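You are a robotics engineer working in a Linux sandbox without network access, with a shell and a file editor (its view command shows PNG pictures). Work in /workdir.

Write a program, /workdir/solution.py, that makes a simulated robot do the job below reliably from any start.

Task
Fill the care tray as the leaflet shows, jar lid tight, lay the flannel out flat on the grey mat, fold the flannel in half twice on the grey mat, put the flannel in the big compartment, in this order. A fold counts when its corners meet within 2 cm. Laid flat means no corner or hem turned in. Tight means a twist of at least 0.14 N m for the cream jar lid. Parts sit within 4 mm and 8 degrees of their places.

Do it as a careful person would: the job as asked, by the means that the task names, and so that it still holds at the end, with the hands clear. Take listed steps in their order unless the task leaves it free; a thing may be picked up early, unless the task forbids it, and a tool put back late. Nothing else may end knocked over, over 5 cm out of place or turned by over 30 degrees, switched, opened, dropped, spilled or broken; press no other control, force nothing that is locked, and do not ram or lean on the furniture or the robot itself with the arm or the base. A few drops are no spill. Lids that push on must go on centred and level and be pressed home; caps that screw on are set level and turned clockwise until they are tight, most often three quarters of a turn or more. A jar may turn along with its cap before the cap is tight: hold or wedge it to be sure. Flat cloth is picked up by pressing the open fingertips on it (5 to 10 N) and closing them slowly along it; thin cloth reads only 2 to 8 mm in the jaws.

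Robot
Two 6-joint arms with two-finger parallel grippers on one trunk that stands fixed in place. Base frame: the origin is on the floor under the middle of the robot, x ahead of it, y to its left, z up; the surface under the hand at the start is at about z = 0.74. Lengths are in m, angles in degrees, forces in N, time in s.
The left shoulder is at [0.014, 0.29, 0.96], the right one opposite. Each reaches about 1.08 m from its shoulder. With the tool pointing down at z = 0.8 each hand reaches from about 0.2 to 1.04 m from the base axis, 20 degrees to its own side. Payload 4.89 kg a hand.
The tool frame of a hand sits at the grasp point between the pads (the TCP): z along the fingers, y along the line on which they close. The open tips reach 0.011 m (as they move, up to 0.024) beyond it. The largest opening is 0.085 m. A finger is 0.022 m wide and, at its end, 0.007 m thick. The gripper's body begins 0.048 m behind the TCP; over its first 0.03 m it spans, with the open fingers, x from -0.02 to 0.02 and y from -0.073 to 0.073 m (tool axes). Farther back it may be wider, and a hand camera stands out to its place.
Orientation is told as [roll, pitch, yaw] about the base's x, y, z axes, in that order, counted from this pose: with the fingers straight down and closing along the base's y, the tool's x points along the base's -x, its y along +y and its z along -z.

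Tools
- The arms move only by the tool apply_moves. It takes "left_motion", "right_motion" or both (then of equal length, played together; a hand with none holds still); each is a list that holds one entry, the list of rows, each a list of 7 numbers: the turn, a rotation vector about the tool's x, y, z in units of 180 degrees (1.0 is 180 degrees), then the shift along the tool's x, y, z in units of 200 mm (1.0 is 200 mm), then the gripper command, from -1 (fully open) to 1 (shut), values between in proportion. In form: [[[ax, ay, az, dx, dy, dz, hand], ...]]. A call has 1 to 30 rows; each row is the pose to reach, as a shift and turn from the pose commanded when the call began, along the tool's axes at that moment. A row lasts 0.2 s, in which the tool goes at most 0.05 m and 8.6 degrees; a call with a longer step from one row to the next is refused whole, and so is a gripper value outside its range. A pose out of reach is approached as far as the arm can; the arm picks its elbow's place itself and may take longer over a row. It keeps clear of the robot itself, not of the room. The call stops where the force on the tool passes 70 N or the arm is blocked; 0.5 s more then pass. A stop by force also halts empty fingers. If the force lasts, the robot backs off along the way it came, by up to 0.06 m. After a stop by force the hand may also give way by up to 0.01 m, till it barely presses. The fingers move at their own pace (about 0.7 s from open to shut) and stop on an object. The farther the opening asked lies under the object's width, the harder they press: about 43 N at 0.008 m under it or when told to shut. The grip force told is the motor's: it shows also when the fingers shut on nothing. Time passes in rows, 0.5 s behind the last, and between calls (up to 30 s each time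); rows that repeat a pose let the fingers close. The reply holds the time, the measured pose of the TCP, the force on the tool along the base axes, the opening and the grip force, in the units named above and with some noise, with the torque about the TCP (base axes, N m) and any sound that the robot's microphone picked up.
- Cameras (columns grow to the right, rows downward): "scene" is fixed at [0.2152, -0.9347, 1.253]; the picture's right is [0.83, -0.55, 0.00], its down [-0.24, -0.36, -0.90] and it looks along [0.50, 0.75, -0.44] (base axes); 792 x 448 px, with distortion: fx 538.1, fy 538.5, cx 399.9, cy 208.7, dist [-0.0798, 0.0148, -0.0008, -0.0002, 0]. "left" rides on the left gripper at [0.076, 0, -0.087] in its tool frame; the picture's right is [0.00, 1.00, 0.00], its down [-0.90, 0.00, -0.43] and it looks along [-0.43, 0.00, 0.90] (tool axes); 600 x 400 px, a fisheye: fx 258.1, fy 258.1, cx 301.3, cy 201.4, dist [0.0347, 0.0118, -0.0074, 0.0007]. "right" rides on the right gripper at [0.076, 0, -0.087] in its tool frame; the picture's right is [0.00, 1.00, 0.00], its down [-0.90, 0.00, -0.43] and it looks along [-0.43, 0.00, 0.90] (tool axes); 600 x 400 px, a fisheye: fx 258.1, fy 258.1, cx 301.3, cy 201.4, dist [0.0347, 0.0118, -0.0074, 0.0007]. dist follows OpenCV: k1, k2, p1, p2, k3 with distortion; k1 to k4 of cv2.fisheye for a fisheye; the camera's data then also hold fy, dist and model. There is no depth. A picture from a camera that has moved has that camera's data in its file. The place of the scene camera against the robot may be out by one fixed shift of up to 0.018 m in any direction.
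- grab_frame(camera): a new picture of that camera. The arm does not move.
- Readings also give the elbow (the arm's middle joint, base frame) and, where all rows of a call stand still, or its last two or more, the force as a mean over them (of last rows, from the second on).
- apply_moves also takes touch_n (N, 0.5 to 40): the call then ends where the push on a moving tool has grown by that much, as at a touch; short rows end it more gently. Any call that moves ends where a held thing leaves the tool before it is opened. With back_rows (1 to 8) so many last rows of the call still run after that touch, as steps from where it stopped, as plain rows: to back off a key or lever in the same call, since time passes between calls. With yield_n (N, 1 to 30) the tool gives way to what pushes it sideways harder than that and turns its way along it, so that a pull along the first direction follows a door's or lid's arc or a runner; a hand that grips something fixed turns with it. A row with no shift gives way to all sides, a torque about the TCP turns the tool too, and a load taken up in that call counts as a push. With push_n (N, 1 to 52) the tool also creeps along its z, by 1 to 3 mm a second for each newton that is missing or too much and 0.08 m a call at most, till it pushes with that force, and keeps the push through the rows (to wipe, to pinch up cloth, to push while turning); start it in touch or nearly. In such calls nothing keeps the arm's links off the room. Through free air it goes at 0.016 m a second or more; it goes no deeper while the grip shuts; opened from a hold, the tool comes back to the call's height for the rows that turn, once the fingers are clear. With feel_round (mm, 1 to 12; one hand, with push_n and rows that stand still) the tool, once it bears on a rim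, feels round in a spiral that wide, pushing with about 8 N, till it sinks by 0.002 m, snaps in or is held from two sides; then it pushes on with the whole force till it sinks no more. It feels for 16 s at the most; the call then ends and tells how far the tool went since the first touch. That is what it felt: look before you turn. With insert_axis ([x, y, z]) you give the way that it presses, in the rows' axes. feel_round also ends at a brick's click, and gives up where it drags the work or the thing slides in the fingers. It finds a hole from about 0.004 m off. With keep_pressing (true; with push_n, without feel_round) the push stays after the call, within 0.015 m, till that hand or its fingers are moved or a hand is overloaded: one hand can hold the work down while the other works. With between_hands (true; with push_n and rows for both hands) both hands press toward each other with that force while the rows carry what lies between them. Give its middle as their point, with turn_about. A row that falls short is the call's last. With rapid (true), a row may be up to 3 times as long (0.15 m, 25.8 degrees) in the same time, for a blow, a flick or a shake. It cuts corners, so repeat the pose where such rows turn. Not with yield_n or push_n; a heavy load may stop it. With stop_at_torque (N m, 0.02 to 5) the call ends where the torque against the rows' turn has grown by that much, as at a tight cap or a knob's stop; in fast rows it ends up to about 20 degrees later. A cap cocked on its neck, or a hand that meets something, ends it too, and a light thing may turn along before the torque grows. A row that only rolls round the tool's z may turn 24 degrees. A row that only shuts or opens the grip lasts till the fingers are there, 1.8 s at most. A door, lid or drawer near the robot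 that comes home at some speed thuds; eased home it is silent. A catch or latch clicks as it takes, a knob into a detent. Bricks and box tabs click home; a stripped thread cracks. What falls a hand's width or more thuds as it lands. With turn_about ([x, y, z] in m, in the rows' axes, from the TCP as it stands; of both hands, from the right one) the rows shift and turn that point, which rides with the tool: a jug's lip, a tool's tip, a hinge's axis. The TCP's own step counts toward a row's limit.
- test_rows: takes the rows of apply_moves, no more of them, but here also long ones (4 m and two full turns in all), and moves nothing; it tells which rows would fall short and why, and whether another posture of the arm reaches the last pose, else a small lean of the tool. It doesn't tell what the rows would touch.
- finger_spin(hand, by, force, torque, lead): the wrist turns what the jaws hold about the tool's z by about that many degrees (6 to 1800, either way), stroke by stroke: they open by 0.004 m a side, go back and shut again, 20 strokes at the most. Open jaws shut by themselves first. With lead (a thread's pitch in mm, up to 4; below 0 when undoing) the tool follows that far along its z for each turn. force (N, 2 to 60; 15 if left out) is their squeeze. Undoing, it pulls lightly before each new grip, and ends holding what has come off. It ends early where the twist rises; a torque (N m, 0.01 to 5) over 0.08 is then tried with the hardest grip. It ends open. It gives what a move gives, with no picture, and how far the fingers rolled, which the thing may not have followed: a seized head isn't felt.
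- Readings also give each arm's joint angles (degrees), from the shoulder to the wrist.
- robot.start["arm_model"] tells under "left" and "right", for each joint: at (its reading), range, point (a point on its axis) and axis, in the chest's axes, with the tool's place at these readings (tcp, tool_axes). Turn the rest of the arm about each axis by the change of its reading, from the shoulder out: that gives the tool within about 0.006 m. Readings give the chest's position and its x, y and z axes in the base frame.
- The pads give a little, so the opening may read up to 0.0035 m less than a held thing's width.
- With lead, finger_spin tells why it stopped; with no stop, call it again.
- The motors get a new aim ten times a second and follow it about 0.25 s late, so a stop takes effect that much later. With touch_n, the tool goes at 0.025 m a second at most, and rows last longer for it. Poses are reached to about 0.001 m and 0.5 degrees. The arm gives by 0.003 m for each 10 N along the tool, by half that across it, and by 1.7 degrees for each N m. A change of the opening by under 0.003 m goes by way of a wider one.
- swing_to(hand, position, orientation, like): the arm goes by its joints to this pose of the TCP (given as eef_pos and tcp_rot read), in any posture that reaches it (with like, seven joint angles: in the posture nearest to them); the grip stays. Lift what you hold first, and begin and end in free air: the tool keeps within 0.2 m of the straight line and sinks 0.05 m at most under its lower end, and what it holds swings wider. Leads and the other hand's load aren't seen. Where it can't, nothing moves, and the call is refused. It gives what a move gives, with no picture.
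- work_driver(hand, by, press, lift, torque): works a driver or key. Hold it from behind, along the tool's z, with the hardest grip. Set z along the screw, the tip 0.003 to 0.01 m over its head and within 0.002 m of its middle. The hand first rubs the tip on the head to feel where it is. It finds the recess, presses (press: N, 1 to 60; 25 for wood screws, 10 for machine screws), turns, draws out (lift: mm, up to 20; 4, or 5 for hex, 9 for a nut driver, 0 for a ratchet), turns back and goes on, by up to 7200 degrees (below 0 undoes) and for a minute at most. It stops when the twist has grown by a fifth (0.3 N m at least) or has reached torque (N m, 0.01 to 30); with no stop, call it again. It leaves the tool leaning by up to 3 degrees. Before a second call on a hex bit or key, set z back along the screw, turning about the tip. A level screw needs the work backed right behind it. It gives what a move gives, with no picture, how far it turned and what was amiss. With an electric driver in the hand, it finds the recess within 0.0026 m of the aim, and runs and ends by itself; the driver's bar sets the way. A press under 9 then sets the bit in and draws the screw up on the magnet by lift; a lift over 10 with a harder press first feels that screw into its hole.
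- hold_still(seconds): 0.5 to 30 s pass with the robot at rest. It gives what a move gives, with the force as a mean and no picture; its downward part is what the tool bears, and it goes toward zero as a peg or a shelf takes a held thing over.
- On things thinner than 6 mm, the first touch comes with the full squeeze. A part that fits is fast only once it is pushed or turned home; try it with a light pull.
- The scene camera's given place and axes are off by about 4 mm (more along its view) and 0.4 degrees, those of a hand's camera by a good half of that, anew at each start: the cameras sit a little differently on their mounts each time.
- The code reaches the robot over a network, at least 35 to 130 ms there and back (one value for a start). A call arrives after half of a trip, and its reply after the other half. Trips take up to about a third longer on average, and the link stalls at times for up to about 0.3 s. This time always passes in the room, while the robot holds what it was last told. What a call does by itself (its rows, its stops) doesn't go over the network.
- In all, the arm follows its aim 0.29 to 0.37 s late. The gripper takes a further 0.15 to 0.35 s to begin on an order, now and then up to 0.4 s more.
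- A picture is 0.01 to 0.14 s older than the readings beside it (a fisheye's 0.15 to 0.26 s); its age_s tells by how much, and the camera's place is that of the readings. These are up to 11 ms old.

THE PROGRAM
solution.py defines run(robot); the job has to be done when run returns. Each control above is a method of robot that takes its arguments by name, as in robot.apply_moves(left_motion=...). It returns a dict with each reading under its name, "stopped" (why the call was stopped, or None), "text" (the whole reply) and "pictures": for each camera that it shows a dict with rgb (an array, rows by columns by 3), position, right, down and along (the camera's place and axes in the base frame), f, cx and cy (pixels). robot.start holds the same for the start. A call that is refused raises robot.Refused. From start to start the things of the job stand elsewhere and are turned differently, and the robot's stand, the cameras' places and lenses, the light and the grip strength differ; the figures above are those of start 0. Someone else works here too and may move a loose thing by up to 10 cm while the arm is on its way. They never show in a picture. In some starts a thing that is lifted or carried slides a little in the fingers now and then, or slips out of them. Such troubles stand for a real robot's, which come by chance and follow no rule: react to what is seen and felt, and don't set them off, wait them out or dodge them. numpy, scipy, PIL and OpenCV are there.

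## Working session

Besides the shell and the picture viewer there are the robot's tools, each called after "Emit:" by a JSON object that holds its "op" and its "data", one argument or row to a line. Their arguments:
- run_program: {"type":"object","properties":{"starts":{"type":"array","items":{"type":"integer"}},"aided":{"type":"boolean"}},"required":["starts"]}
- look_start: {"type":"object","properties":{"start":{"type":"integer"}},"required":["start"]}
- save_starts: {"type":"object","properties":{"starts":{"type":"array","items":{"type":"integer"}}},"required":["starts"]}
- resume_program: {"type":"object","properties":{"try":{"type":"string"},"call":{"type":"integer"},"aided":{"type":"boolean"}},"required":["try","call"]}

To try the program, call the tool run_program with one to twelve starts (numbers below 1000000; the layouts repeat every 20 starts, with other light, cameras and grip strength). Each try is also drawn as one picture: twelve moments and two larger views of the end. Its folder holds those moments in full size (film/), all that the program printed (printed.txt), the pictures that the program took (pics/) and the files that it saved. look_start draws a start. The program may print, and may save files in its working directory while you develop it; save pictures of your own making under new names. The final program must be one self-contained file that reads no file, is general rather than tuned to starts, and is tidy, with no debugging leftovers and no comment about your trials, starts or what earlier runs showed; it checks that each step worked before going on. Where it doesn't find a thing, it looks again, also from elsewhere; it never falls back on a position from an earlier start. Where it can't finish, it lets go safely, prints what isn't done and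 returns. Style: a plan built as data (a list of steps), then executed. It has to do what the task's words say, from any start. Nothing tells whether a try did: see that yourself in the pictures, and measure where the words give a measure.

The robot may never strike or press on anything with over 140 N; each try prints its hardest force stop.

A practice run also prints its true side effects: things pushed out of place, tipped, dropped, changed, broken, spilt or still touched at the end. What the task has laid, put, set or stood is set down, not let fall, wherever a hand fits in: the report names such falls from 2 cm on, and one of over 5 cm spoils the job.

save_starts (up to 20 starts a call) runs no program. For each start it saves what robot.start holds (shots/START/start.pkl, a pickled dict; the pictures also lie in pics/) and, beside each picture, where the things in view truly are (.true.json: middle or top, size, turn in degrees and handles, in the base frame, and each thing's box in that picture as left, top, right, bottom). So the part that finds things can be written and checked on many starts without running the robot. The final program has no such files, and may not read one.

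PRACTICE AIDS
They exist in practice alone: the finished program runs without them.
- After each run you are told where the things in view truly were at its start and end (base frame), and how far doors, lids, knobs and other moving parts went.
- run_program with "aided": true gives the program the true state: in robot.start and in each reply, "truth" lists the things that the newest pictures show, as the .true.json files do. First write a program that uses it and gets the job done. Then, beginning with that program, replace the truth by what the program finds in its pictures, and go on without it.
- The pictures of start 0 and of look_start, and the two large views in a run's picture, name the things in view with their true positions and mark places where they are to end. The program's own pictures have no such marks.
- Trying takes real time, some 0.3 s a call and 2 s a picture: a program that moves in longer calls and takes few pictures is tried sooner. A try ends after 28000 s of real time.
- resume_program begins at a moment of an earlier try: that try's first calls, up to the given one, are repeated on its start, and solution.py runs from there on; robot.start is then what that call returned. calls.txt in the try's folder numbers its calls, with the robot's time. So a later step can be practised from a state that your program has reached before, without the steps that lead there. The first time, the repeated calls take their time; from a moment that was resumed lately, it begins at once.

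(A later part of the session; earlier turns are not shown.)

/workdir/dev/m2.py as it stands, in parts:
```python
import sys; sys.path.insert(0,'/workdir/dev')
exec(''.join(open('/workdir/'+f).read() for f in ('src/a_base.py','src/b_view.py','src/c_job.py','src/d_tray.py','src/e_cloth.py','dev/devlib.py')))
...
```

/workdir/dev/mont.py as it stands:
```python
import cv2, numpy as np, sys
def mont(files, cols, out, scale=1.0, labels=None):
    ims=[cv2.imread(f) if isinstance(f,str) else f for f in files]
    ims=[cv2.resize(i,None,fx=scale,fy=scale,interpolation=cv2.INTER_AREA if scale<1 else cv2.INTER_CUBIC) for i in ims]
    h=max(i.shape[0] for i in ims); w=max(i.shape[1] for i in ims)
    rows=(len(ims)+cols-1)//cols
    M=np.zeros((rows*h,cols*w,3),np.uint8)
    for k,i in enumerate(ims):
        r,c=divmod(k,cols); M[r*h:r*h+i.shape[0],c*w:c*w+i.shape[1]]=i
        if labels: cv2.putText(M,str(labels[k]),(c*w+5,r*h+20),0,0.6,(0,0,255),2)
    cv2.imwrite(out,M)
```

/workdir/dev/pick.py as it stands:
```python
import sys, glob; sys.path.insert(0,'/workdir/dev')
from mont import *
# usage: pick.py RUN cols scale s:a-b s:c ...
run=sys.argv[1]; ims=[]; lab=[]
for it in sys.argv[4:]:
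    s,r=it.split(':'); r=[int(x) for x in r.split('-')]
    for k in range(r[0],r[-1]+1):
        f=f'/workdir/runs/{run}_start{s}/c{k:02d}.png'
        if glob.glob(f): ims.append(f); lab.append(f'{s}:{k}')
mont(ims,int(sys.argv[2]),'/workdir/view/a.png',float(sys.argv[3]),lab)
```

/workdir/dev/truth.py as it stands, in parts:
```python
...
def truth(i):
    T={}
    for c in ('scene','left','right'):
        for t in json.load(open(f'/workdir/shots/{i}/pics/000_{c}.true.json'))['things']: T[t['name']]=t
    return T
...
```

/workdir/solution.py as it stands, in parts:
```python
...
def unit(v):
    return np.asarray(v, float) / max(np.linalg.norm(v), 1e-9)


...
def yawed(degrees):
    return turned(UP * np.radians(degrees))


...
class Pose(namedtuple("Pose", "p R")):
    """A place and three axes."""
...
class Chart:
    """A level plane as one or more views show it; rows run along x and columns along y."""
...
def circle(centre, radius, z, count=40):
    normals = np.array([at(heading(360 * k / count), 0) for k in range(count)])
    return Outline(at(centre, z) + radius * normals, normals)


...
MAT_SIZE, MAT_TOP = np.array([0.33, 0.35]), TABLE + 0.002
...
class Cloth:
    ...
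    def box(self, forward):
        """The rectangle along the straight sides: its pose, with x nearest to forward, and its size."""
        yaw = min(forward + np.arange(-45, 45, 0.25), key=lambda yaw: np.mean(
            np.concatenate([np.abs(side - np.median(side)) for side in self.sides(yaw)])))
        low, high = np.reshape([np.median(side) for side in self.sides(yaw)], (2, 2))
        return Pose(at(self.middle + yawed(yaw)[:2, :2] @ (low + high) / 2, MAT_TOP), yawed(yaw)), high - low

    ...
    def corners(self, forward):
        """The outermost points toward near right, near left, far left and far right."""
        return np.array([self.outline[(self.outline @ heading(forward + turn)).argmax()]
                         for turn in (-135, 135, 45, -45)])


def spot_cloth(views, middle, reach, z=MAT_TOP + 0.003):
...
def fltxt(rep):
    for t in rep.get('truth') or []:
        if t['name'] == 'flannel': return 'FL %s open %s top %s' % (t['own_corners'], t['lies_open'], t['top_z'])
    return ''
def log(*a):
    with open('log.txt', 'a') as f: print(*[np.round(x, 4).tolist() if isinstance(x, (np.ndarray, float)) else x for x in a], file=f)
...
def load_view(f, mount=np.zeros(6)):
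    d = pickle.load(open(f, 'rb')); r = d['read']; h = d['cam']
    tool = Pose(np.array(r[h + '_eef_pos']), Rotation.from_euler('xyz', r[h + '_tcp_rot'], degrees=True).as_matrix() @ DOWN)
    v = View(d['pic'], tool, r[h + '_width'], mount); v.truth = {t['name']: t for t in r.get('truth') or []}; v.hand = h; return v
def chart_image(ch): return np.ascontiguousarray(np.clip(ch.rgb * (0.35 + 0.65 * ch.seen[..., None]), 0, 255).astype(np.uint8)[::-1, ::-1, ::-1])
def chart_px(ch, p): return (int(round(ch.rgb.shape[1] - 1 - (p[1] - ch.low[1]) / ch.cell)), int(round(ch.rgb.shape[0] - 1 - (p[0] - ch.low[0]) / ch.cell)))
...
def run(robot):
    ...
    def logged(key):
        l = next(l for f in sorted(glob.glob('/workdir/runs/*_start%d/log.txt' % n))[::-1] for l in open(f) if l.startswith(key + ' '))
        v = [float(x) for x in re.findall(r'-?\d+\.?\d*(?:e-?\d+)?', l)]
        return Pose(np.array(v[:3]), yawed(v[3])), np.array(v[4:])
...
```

Emit:
{"op": "resume_program", "data": {
  "try": "030_start65",
  "call": 78,
  "aided": true
}}

```text
start 65: the program ran to its end; ended at 238 s after 18 calls; force stops 0; side effects: none; picture: runs/031_start65/film.png
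truly, at the start (base frame, m): care tray middle [0.674, -0.254, 0.756], turned -99.0 degrees; black polish tin middle [0.961, -0.513, 0.751], turned -45.0 degrees; brown polish tin middle [0.74, -0.529, 0.751], turned -77.0 degrees; suede block middle [0.894, -0.427, 0.753], turned -27.0 degrees; horsehair brush middle [0.758, -0.426, 0.756], turned -171.0 degrees; shoe cream jar middle [0.956, -0.366, 0.762], turned -9.0 degrees; cream jar lid middle [0.631, -0.463, 0.747], turned -158.0 degrees; flannel middle [0.797, 0.316, 0.754], its own corners [[0.697, 0.268, 0.741], [0.805, 0.264, 0.741], [0.912, 0.301, 0.741], [0.788, 0.404, 0.743]], 33% lying open; grey mat top [0.778, 0.045, 0.742], turned -90.0 degrees; big compartment top [0.603, -0.242, 0.746], turned -99.0 degrees; heel block middle [0.667, -0.653, 0.754], turned -90.0 degrees; heel trim middle [0.751, -0.653, 0.756], turned -90.0 degrees; steel shank middle [0.717, -0.731, 0.772], turned -90.0 degrees
truly, at the end (base frame, m): care tray middle [0.674, -0.254, 0.756], turned -99.0 degrees; black polish tin middle [0.961, -0.513, 0.751], turned -45.0 degrees; brown polish tin middle [0.74, -0.529, 0.751], turned -77.0 degrees; suede block middle [0.894, -0.427, 0.753], turned -27.0 degrees; horsehair brush middle [0.758, -0.426, 0.756], turned -171.0 degrees; shoe cream jar middle [0.956, -0.366, 0.762], turned -9.0 degrees; cream jar lid middle [0.631, -0.463, 0.747], turned -158.0 degrees; flannel middle [0.766, 0.041, 0.748], its own corners [[0.807, 0.124, 0.75], [0.806, 0.12, 0.745], [0.799, 0.119, 0.743], [0.806, 0.12, 0.751]], 26% lying open; grey mat top [0.778, 0.045, 0.742], turned -90.0 degrees; big compartment top [0.603, -0.242, 0.746], turned -99.0 degrees; leaflet middle [1.041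, 0.061, 0.873], turned -89.0 degrees; heel block middle [0.667, -0.653, 0.754], turned -90.0 degrees; heel trim middle [0.751, -0.653, 0.756], turned -90.0 degrees
[[135,-1,1],[-131,0,-2],[-134,-1,1],[130,2,1]]
fold1 s0.53 o0.51 gap 4 6
[[3,2,3],[1,-1,-2],[-6,0,-4],[1,-1,4]]
fold2 s0.28 o0.26 gap 11
```

View /workdir/view/e.png

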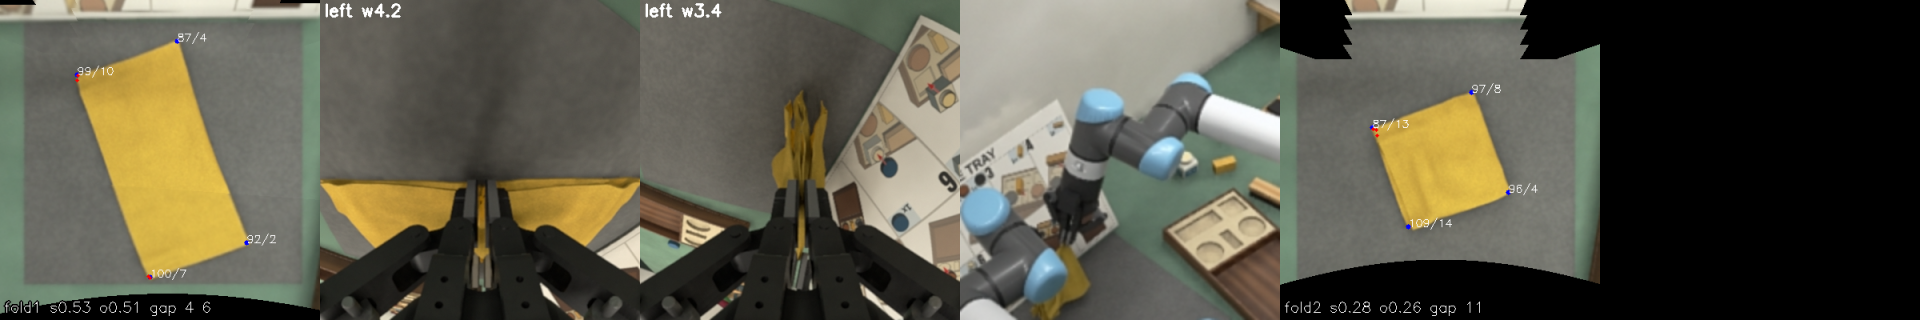

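```bash
cd /workdir; python3 dev/pick.py 030 8 0.6 61:0-15 67:0-15
```

```text
(no output)
```

View /workdir/view/a.png

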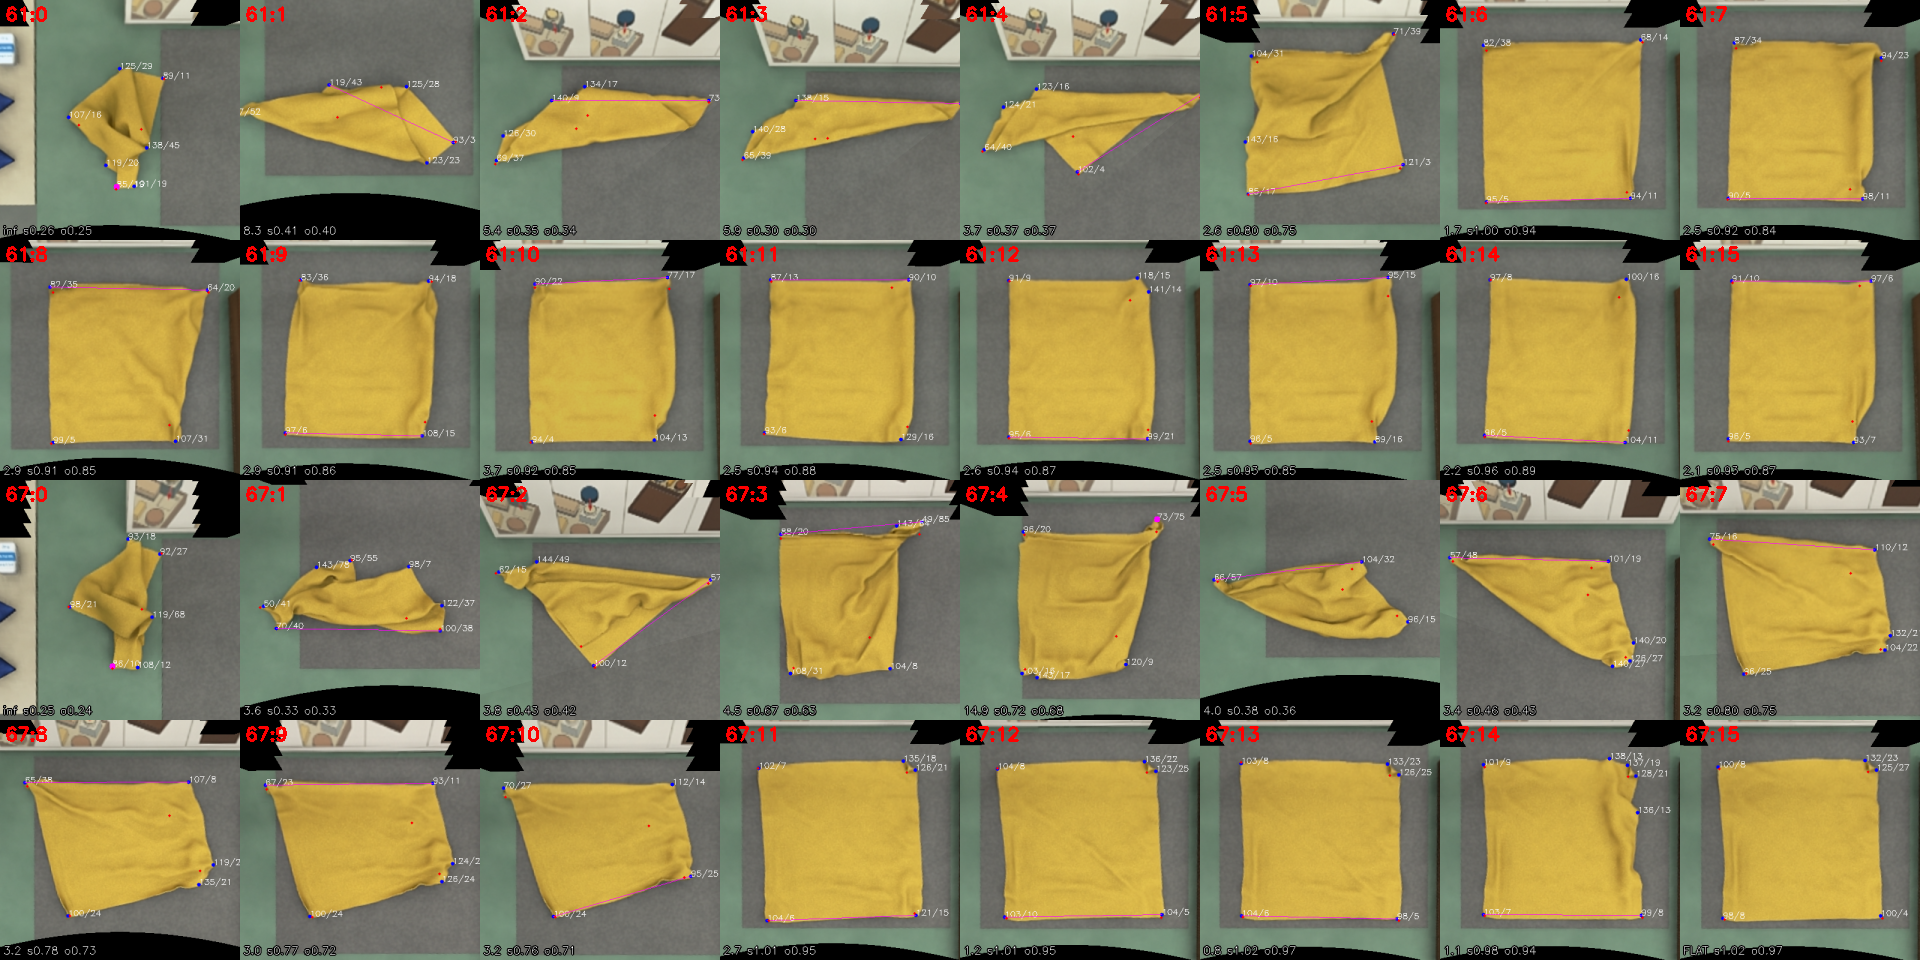

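```bash
cd /workdir; cat dev/m2.py dev/mont.py; cat > dev/corners.py <<'EOF'
import sys, glob, re; sys.path.insert(0, '/workdir'); sys.path.insert(0, '/workdir/dev')
from solution import *
def logged(d, key):
    l = next(l for l in open(d + '/log.txt') if l.startswith(key + ' '))
    v = [float(x) for x in re.findall(r'-?\d+\.?\d*(?:e-?\d+)?', l)]
    return Pose(np.array(v[:3]), yawed(v[3])), np.array(v[4:])
def shows(run, tag):
    for d in sorted(glob.glob(f'/workdir/runs/{run}_start*')):
        for l in open(d + '/log.txt'):
            w = l.split()
            if w and w[0] == 'SHOW' and (tag is None or w[2] in tag):
                mat, me = logged(d, 'mat'); v = load_view(d + '/p%03d.pkl' % int(w[1]), me)
                if v.hand == 'right': v = load_view(d + '/p%03d.pkl' % int(w[1]), logged(d, 'tray')[1])
                yield d.split('start')[-1], int(w[1]), w[2], v, mat
if __name__ == '__main__':
    tiles = []
    for s, n, tag, v, mat in shows(sys.argv[1], sys.argv[2].split(',')):
        cl = spot_cloth([v], mat.xy, 0.3); T = np.array(v.truth['flannel']['own_corners']); box, size = cl.box(0)
        for c in cl.corners(box.yaw):
            t = T[np.linalg.norm(T[:, :2] - c, axis=1).argmin()]; m = c + 0.022 * unit(cl.middle - c)
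            ch = Chart([v], m - 0.04, m + 0.04, MAT_TOP + 0.003, 0.0005); im = chart_image(ch)[:160, :160].copy(); cv2.circle(im, chart_px(ch, t), 2, (0, 0, 255), -1)
            cv2.putText(im, '%s:%d z%d' % (s, n, (t[2] - 0.743) * 1e3), (2, 12), 0, 0.45, (255, 255, 255), 1); tiles.append(im)
    while len(tiles) % 12: tiles.append(tiles[0] * 0)
    cv2.imwrite('/workdir/view/a.png', np.vstack([np.hstack(tiles[k:k + 12]) for k in range(0, len(tiles), 12)]))
EOF
python3 dev/corners.py 030 FLAT
```

```text
import sys; sys.path.insert(0,'/workdir/dev')
exec(''.join(open('/workdir/'+f).read() for f in ('src/a_base.py','src/b_view.py','src/c_job.py','src/d_tray.py','src/e_cloth.py','dev/devlib.py')))
from truth import *; from mont import *
def sview(i,h):
    d=start(i); tool=Pose(np.array(d[h+'_eef_pos']),Rotation.from_euler('xyz',d[h+'_tcp_rot'],degrees=True).as_matrix()@DOWN)
    return View(d['pictures'][h],tool,OPEN)
import cv2, numpy as np, sys
def mont(files, cols, out, scale=1.0, labels=None):
    ims=[cv2.imread(f) if isinstance(f,str) else f for f in files]
    ims=[cv2.resize(i,None,fx=scale,fy=scale,interpolation=cv2.INTER_AREA if scale<1 else cv2.INTER_CUBIC) for i in ims]
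    h=max(i.shape[0] for i in ims); w=max(i.shape[1] for i in ims)
    rows=(len(ims)+cols-1)//cols
    M=np.zeros((rows*h,cols*w,3),np.uint8)
    for k,i in enumerate(ims):
        r,c=divmod(k,cols); M[r*h:r*h+i.shape[0],c*w:c*w+i.shape[1]]=i
        if labels: cv2.putText(M,str(labels[k]),(c*w+5,r*h+20),0,0.6,(0,0,255),2)
    cv2.imwrite(out,M)
```

View /workdir/view/a.png

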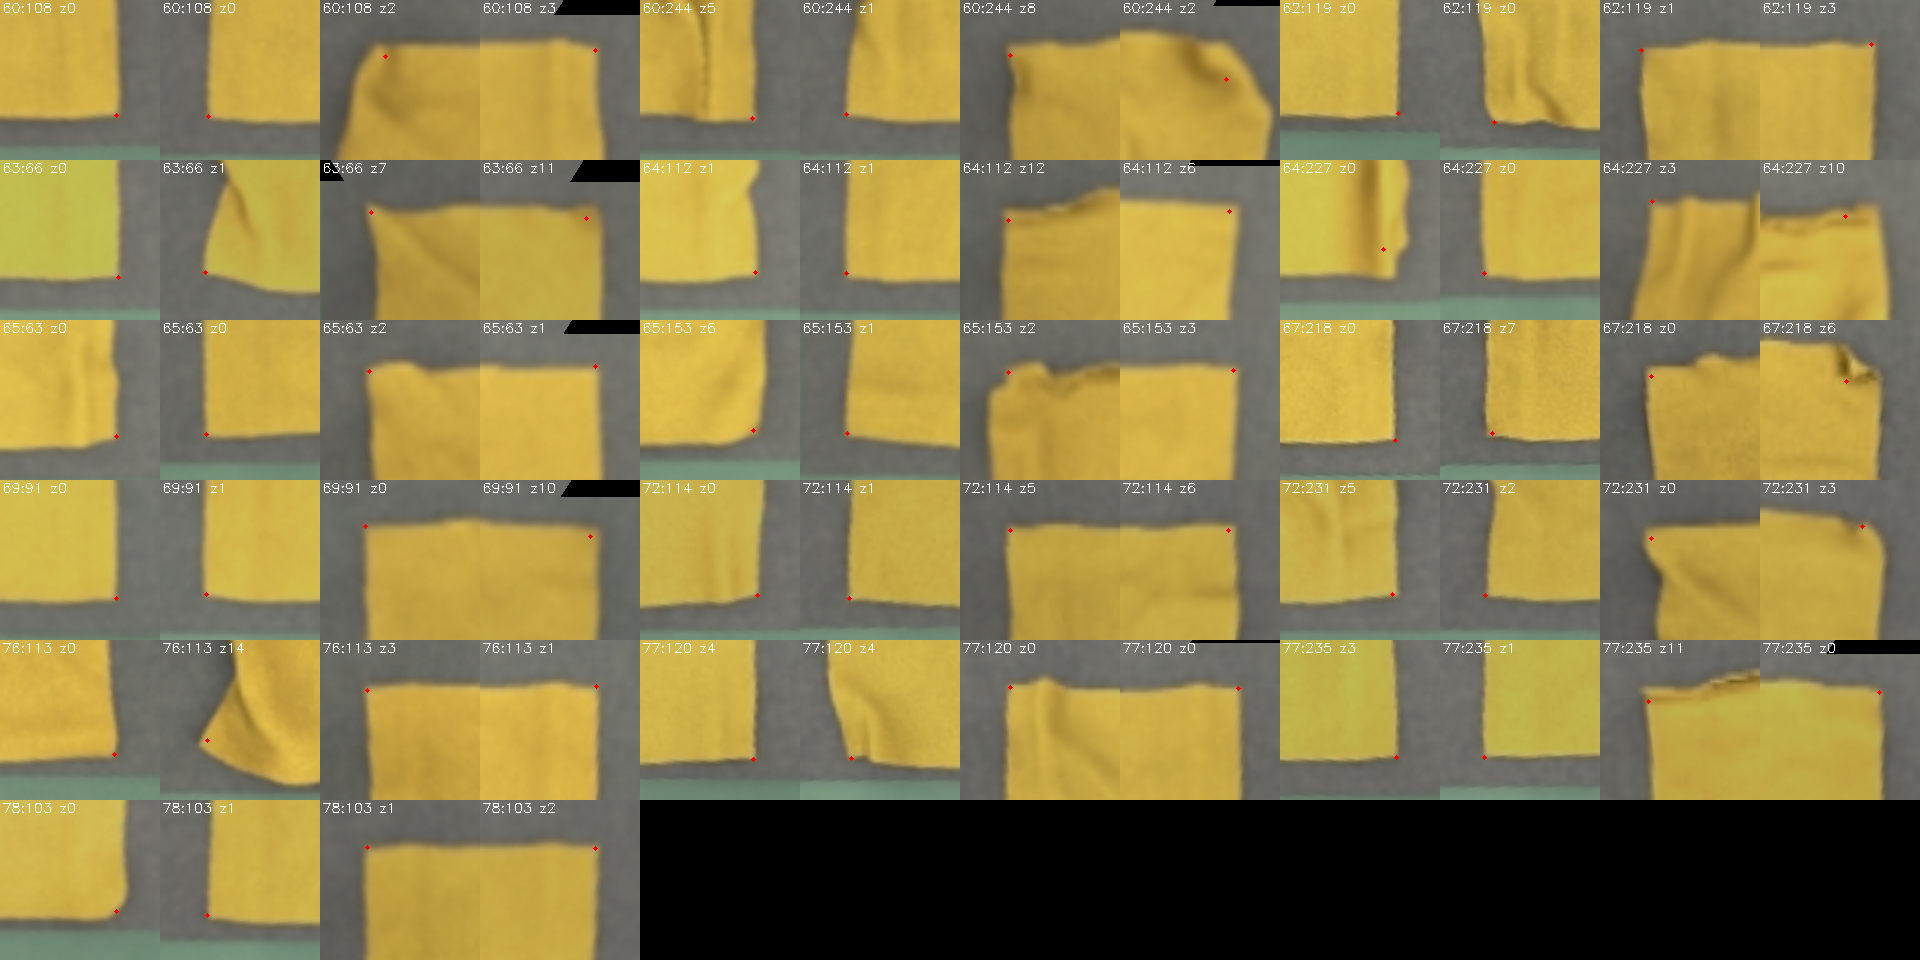

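```bash
cd /workdir; for d in runs/030_start*; do echo -n "${d: -2} "; grep -E "^HANG|^SHOW [0-9]+ fold2" $d/log.txt | awk '/HANG/{h=$2" "$3} /SHOW/{printf "[%s gap %s] ", h, $7}'; echo; done; awk '/^SHOW 118/,/^SHOW 175/' runs/030_start63/log.txt | grep -v "pic " | cut -c1-250 | head -60
```

```text
60 [0.0079 0.003 gap 26] 
61 
62 [0.0022 0.0019 gap 122] 
63 [0.0019 0.0025 gap 86] 
64 [0.0073 0.0021 gap 125] [0.0019 0.0024 gap 50] 
65 [0.0022 0.002 gap 118] [0.002 0.002 gap 82] 
67 [0.0022 0.0018 gap 32] 
69 [0.0027 0.0031 gap 20] 
72 [0.002 0.0023 gap 85] [0.002 0.0027 gap 25] 
76 [0.0075 0.0022 gap 139] 
77 [0.0022 0.0028 gap 88] [0.0022 0.003 gap 72] 
78 [0.0024 0.0018 gap 85] 
SHOW 118 4.1 s0.73 o0.69 FL [[0.743, 0.22, 0.741], [0.653, 0.032, 0.743], [0.817, -0.13, 0.747], [0.764, 0.087, 0.746]] open 0.69 top 0.764
#119 apply t=322  l [0.8333, 0.1646, 0.8617] [-0.2, -0.2, -90.3] F[-0.4, 0.7, 0.0] w0.0343 r [0.8256, -0.0901, 0.8643] [0.0, -0.1, 89.6] F[-0.1, -0.1, 0.3] w0.0343
#120 apply t=324  l [0.833, 0.1596, 0.7833] [-0.1, 0.2, -90.8] F[-1.0, -0.3, 0.2] w0.0343 r [0.8271, -0.0895, 0.7838] [0.0, -0.1, 89.6] F[-1.1, 0.5, -0.6] w0.0343
#121 apply t=326  l [0.8327, 0.1668, 0.7689] [0.3, -0.1, -90.3] F[0.6, 0.3, 0.0] w0.0343 r [0.8276, -0.0891, 0.7676] [0.0, -0.1, 89.6] F[0.0, -0.6, -0.7] w0.0343
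#122 apply t=328 {'push_n': 8} l [0.8311, 0.1662, 0.7675] [-0.4, -0.1, -90.4] F[1.1, 0.2, 1.9] w0.0208 r [0.8254, -0.0884, 0.7675] [0.7, 0.1, 89.9] F[-1.2, -0.2, 4.3] w0.0110 stopped in row 8 (left hand): the held thing left the tool; the commanded p
#123 apply t=336 {'push_n': 8} l [0.8322, 0.1661, 0.7675] [-0.1, -0.2, -90.4] F[-5.2, 0.4, 9.0] w0.0038 r [0.8271, -0.0887, 0.7674] [0.0, 0.2, 89.3] F[-4.5, -0.2, 7.6] w0.0046
#124 apply t=340  l [0.4965, 0.1693, 1.115] [0.5, -0.2, -88.9] F[-0.5, 0.5, 0.5] w0.0034 r [0.4973, -0.0784, 1.1159] [-0.1, -0.2, 91.2] F[0.1, 0.1, -0.2] w0.0020
#125 apply t=343 {'touch_n': 2.5} l [0.4965, 0.1841, 1.1198] [0.1, 0.0, -88.9] F[0.4, -2.1, -0.7] w0.0034 r [0.4985, -0.0959, 1.1216] [-0.2, -0.3, 91.3] F[-0.6, 1.6, -0.3] w0.0020 stopped in row 11 (left hand): touch
#126 apply t=348  l [0.8277, 0.1841, 0.7691] [0.1, 0.0, -89.0] F[0.3, -1.5, -0.3] w0.0034 r [0.8264, -0.0934, 0.7672] [0.3, 0.0, 90.7] F[-6.2, 1.5, 13.1] w0.0020
SPREAD False 1.0 0.2739
#127 apply t=350  l [0.8276, 0.1842, 0.7693] [0.1, 0.0, -88.9] F[-0.1, 0.4, 0.8] w0.0303 r [0.8263, -0.0933, 0.7675] [0.2, 0.0, 90.7] F[0.2, 0.2, -0.2] w0.0296
#128 apply t=352  l [0.8298, 0.1823, 0.8797] [0.1, 0.0, -88.9] F[0.6, -0.5, 1.4] w0.0301 r [0.8259, -0.0955, 0.8785] [0.1, 0.0, 90.7] F[0.1, -0.6, -0.5] w0.0296
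#129 apply t=355  r [0.4781, -0.4855, 1.0171] [0.1, -0.3, -0.1] F[-0.3, 0.1, 0.0] w0.0296
#130 apply t=360  l [0.726, 0.0274, 1.0122] [0.1, -0.2, 0.1] F[-0.7, 0.5, -0.8] w0.0853
flat? 0.7603 [0.1809, 0.28] [0.0865, 0.0837, 0.0232, 0.0541] False
SHOW 131 3.1 s0.76 o0.72 FL [[0.755, 0.235, 0.741], [0.652, 0.035, 0.743], [0.806, -0.132, 0.745], [0.754, 0.091, 0.746]] open 0.72 top 0.761
#132 apply t=366  l [0.642, 0.0523, 0.8645] [0.0, 0.0, -45.7] F[0.0, 0.4, -0.1] w0.0340 r [0.811, -0.1107, 0.8718] [0.1, 0.3, 134.3] F[0.7, -0.3, -0.2] w0.0341
#133 apply t=368  l [0.6414, 0.055, 0.7823] [0.0, 0.0, -45.7] F[0.0, 0.9, 0.1] w0.0340 r [0.8067, -0.1122, 0.7788] [-0.1, -0.4, 134.3] F[-0.1, -0.9, -0.1] w0.0341
#134 apply t=370  l [0.6447, 0.0541, 0.7676] [-0.1, 0.1, -46.2] F[0.1, 0.1, 0.3] w0.0340 r [0.809, -0.1129, 0.7677] [-0.2, 0.1, 134.3] F[0.8, -0.7, 0.4] w0.0341
#135 apply t=377 {'push_n': 8} l [0.6426, 0.0512, 0.7682] [-0.6, -0.3, -46.0] F[-4.1, -7.7, 5.9] w0.0021 r [0.8104, -0.1113, 0.7675] [-0.6, 0.2, 134.2] F[3.1, 4.3, 7.5] w0.0087
#136 apply t=378  l [0.6341, 0.0603, 0.8404] [0.2, 0.0, -47.3] F[-0.3, -0.6, 0.3] w0.0000 r [0.7849, -0.1061, 0.8384] [0.6, 0.1, 132.3] F[0.2, -0.4, -0.2] w0.0086 stopped in row 5 (left hand): the held thing left the tool; the commanded pose is now t
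MISSED stopped in row 5 (left hand): the held thing left the tool; the commanded pose is now the measured one
#137 apply t=380  l [0.6345, 0.0601, 0.8403] [0.3, -0.2, -47.4] F[-0.3, -0.2, -0.1] w0.0300
#138 apply t=383  l [0.4781, 0.4757, 1.0222] [-0.1, -0.2, 0.2] F[0.0, 0.1, -0.1] w0.0300
#139 apply t=385  r [0.7889, -0.1088, 0.9515] [-0.1, -0.2, 132.4] F[1.6, -1.2, -2.5] w0.0000 stopped in row 5 (right hand): the held thing left the tool; the commanded pose is now the measured one
BLOCKED AGAIN stopped in row 5 (right hand): the held thing left the tool; the commanded pose is now the measured one
#140 apply t=386  l [0.4784, 0.4757, 1.022] [0.1, -0.1, 0.1] F[-0.1, 0.5, -0.2] w0.0300 r [0.7879, -0.1078, 0.9523] [-0.2, 0.2, 132.4] F[0.0, 0.5, 0.2] w0.0300
#141 apply t=388  l [0.4641, 0.5034, 1.0524] [0.1, -0.1, 0.1] F[0.3, 0.2, 0.0] w0.0300 r [0.8014, -0.133, 0.9819] [-0.3, 0.2, 132.5] F[0.8, -0.1, 0.4] w0.0300
#142 apply t=392  l [0.48, 0.4725, 1.0202] [0.1, -0.1, 0.1] F[-0.4, 0.5, 0.6] w0.0300 r [0.4778, -0.4855, 1.0199] [0.2, 0.0, -0.2] F[-0.8, -0.2, 0.3] w0.0300
#143 apply t=396  l [0.725, 0.0291, 1.0112] [0.0, 0.2, 0.0] F[0.0, 0.4, 0.4] w0.0850
flat? 0.7244 [0.1755, 0.2837] [0.1277, 0.0696, 0.0299, 0.0445] False
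SHOW 144 inf s0.72 o0.69 FL [[0.775, 0.185, 0.741], [0.653, 0.04, 0.743], [0.75, -0.181, 0.746], [0.756, 0.031, 0.746]] open 0.69 top 0.76
#145 apply t=400  l [0.8461, 0.0952, 0.8653] [0.2, 0.0, 18.7] F[0.1, -0.1, -0.5] w0.0343
#146 apply t=401  l [0.843, 0.0949, 0.7839] [-0.1, -0.2, 18.7] F[0.0, -0.1, 0.5] w0.0343
#147 apply t=402  l [0.8443, 0.0951, 0.7676] [-0.2, -0.2, 18.7] F[-0.6, 0.5, 1.5] w0.0343
#148 apply t=414 {'push_n': 8} l [0.8449, 0.0951, 0.7677] [-0.2, 0.2, 18.3] F[-1.6, 0.5, 7.4] w0.0051
#149 apply t=418  l [0.7027, -0.0719, 1.1135] [1.9, -1.4, -68.2] F[0.9, 0.3, -0.7] w0.0000 stopped in row 18 (left hand): the held thing left the tool; the commanded pose is now the measured one
MISSED stopped in row 18 (left hand): the held thing left the tool; the commanded pose is now the measured one
#150 apply t=419  l [0.7025, -0.0721, 1.1147] [2.0, -1.5, -67.9] F[0.7, -0.4, -0.2] w0.0301 r [0.478, -0.4852, 1.0195] [0.1, 0.2, -0.1] F[0.9, -0.5, 0.0] w0.0300
#151 apply t=423  l [0.4802, 0.4734, 1.0199] [0.0, 0.0, 0.1] F[0.7, -0.2, 0.2] w0.0301 r [0.4796, -0.4844, 1.0196] [0.1, 0.2, -0.1] F[0.4, 0.5, -0.8] w0.0300
#152 apply t=428  l [0.7263, 0.0297, 1.0146] [0.2, 0.1, 0.1] F[0.0, 0.0, 0.8] w0.0853
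flat? 0.239 [0.0752, 0.1973] [0.0201, 0.0228, 0.0174, 0.0151] True
SHOW 153 4.6 s0.24 o0.23 FL [[0.676, 0.023, 0.775], [0.66, 0.022, 0.743], [0.755, -0.104, 0.753], [0.665, 0.006, 0.786]] open 0.23 top 0.789
#154 apply t=431  l [0.7455, -0.0922, 0.8636] [-0.2, -0.2, -40.4] F[-0.5, 0.9, 0.3] w0.0336
#155 apply t=433  l [0.7457, -0.0895, 0.7837] [0.1, 0.0, -39.8] F[-0.5, 0.3, 0.9] w0.0336
#156 apply t=434  l [0.7458, -0.0914, 0.7668] [0.1, 0.0, -40.3] F[-0.4, 0.3, 1.7] w0.0336
#157 apply t=438 {'push_n': 8} l [0.7462, -0.0918, 0.7676] [0.1, -0.3, -40.4] F[1.5, -0.5, 7.2] w0.0033
#158 apply t=440  l [0.7364, -0.0946, 1.0002] [0.2, -0.2, -47.1] F[1.1, 0.3, -0.9] w0.0000 stopped in row 8 (left hand): the held thing left the tool; the commanded pose is now the measured one
MISSED stopped in row 8 (left hand): the held thing left the tool; the commanded pose is now the measured one
#159 apply t=442  l [0.7355, -0.0957, 1.0] [0.3, -0.4, -47.0] F[-0.7, -0.2, 0.2] w0.0297 r [0.4795, -0.4845, 1.0196] [0.1, 0.2, -0.1] F[0.1, 0.0, 0.4] w0.0300
#160 apply t=446  l [0.4801, 0.4732, 1.0207] [-0.2, 0.1, 0.0] F[0.1, 0.7, -1.1] w0.0297 r [0.4801, -0.4846, 1.0201] [0.1, 0.2, -0.1] F[-0.7, -0.3, 0.4] w0.0300
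#161 apply t=450  l [0.7289, 0.0261, 1.0099] [0.4, -0.1, 0.0] F[-0.4, -0.5, 0.3] w0.0853
#163 apply t=452  l [0.7011, -0.0488, 1.0115] [0.0, 0.2, 0.0] F[-0.3, 0.2, 0.0] w0.0853
flat? 0.2159 [0.0779, 0.1523] [0.0583, 0.0155, 0.0179, 0.0877] True
SHOW 164 4.7 s0.22 o0.22 FL [[0.631, 0.009, 0.761], [0.631, 0.023, 0.763], [0.721, -0.173, 0.743], [0.667, 0.003, 0.775]] open 0.22 top 0.781
#165 apply t=455  l [0.6056, 0.0158, 0.8716] [-0.1, -0.4, -29.3] F[-0.6, -0.3, -0.1] w0.0344
#166 apply t=457  l [0.6056, 0.0194, 0.7804] [0.0, 0.5, -29.2] F[-0.2, 0.0, 0.2] w0.0344
#167 apply t=458  l [0.6066, 0.0167, 0.7671] [-0.1, -0.1, -29.3] F[-0.1, 0.0, 1.6] w0.0344
#168 apply t=463 {'push_n': 8} l [0.6061, 0.0153, 0.7682] [-0.1, -0.7, -29.2] F[-1.7, -1.6, 6.7] w0.0076
#169 apply t=466  l [0.6435, -0.0618, 1.0763] [1.2, -0.8, -64.8] F[0.9, 0.2, 0.0] w0.0001 stopped in row 12 (left hand): the held thing left the tool; the commanded pose is now the measured one
```

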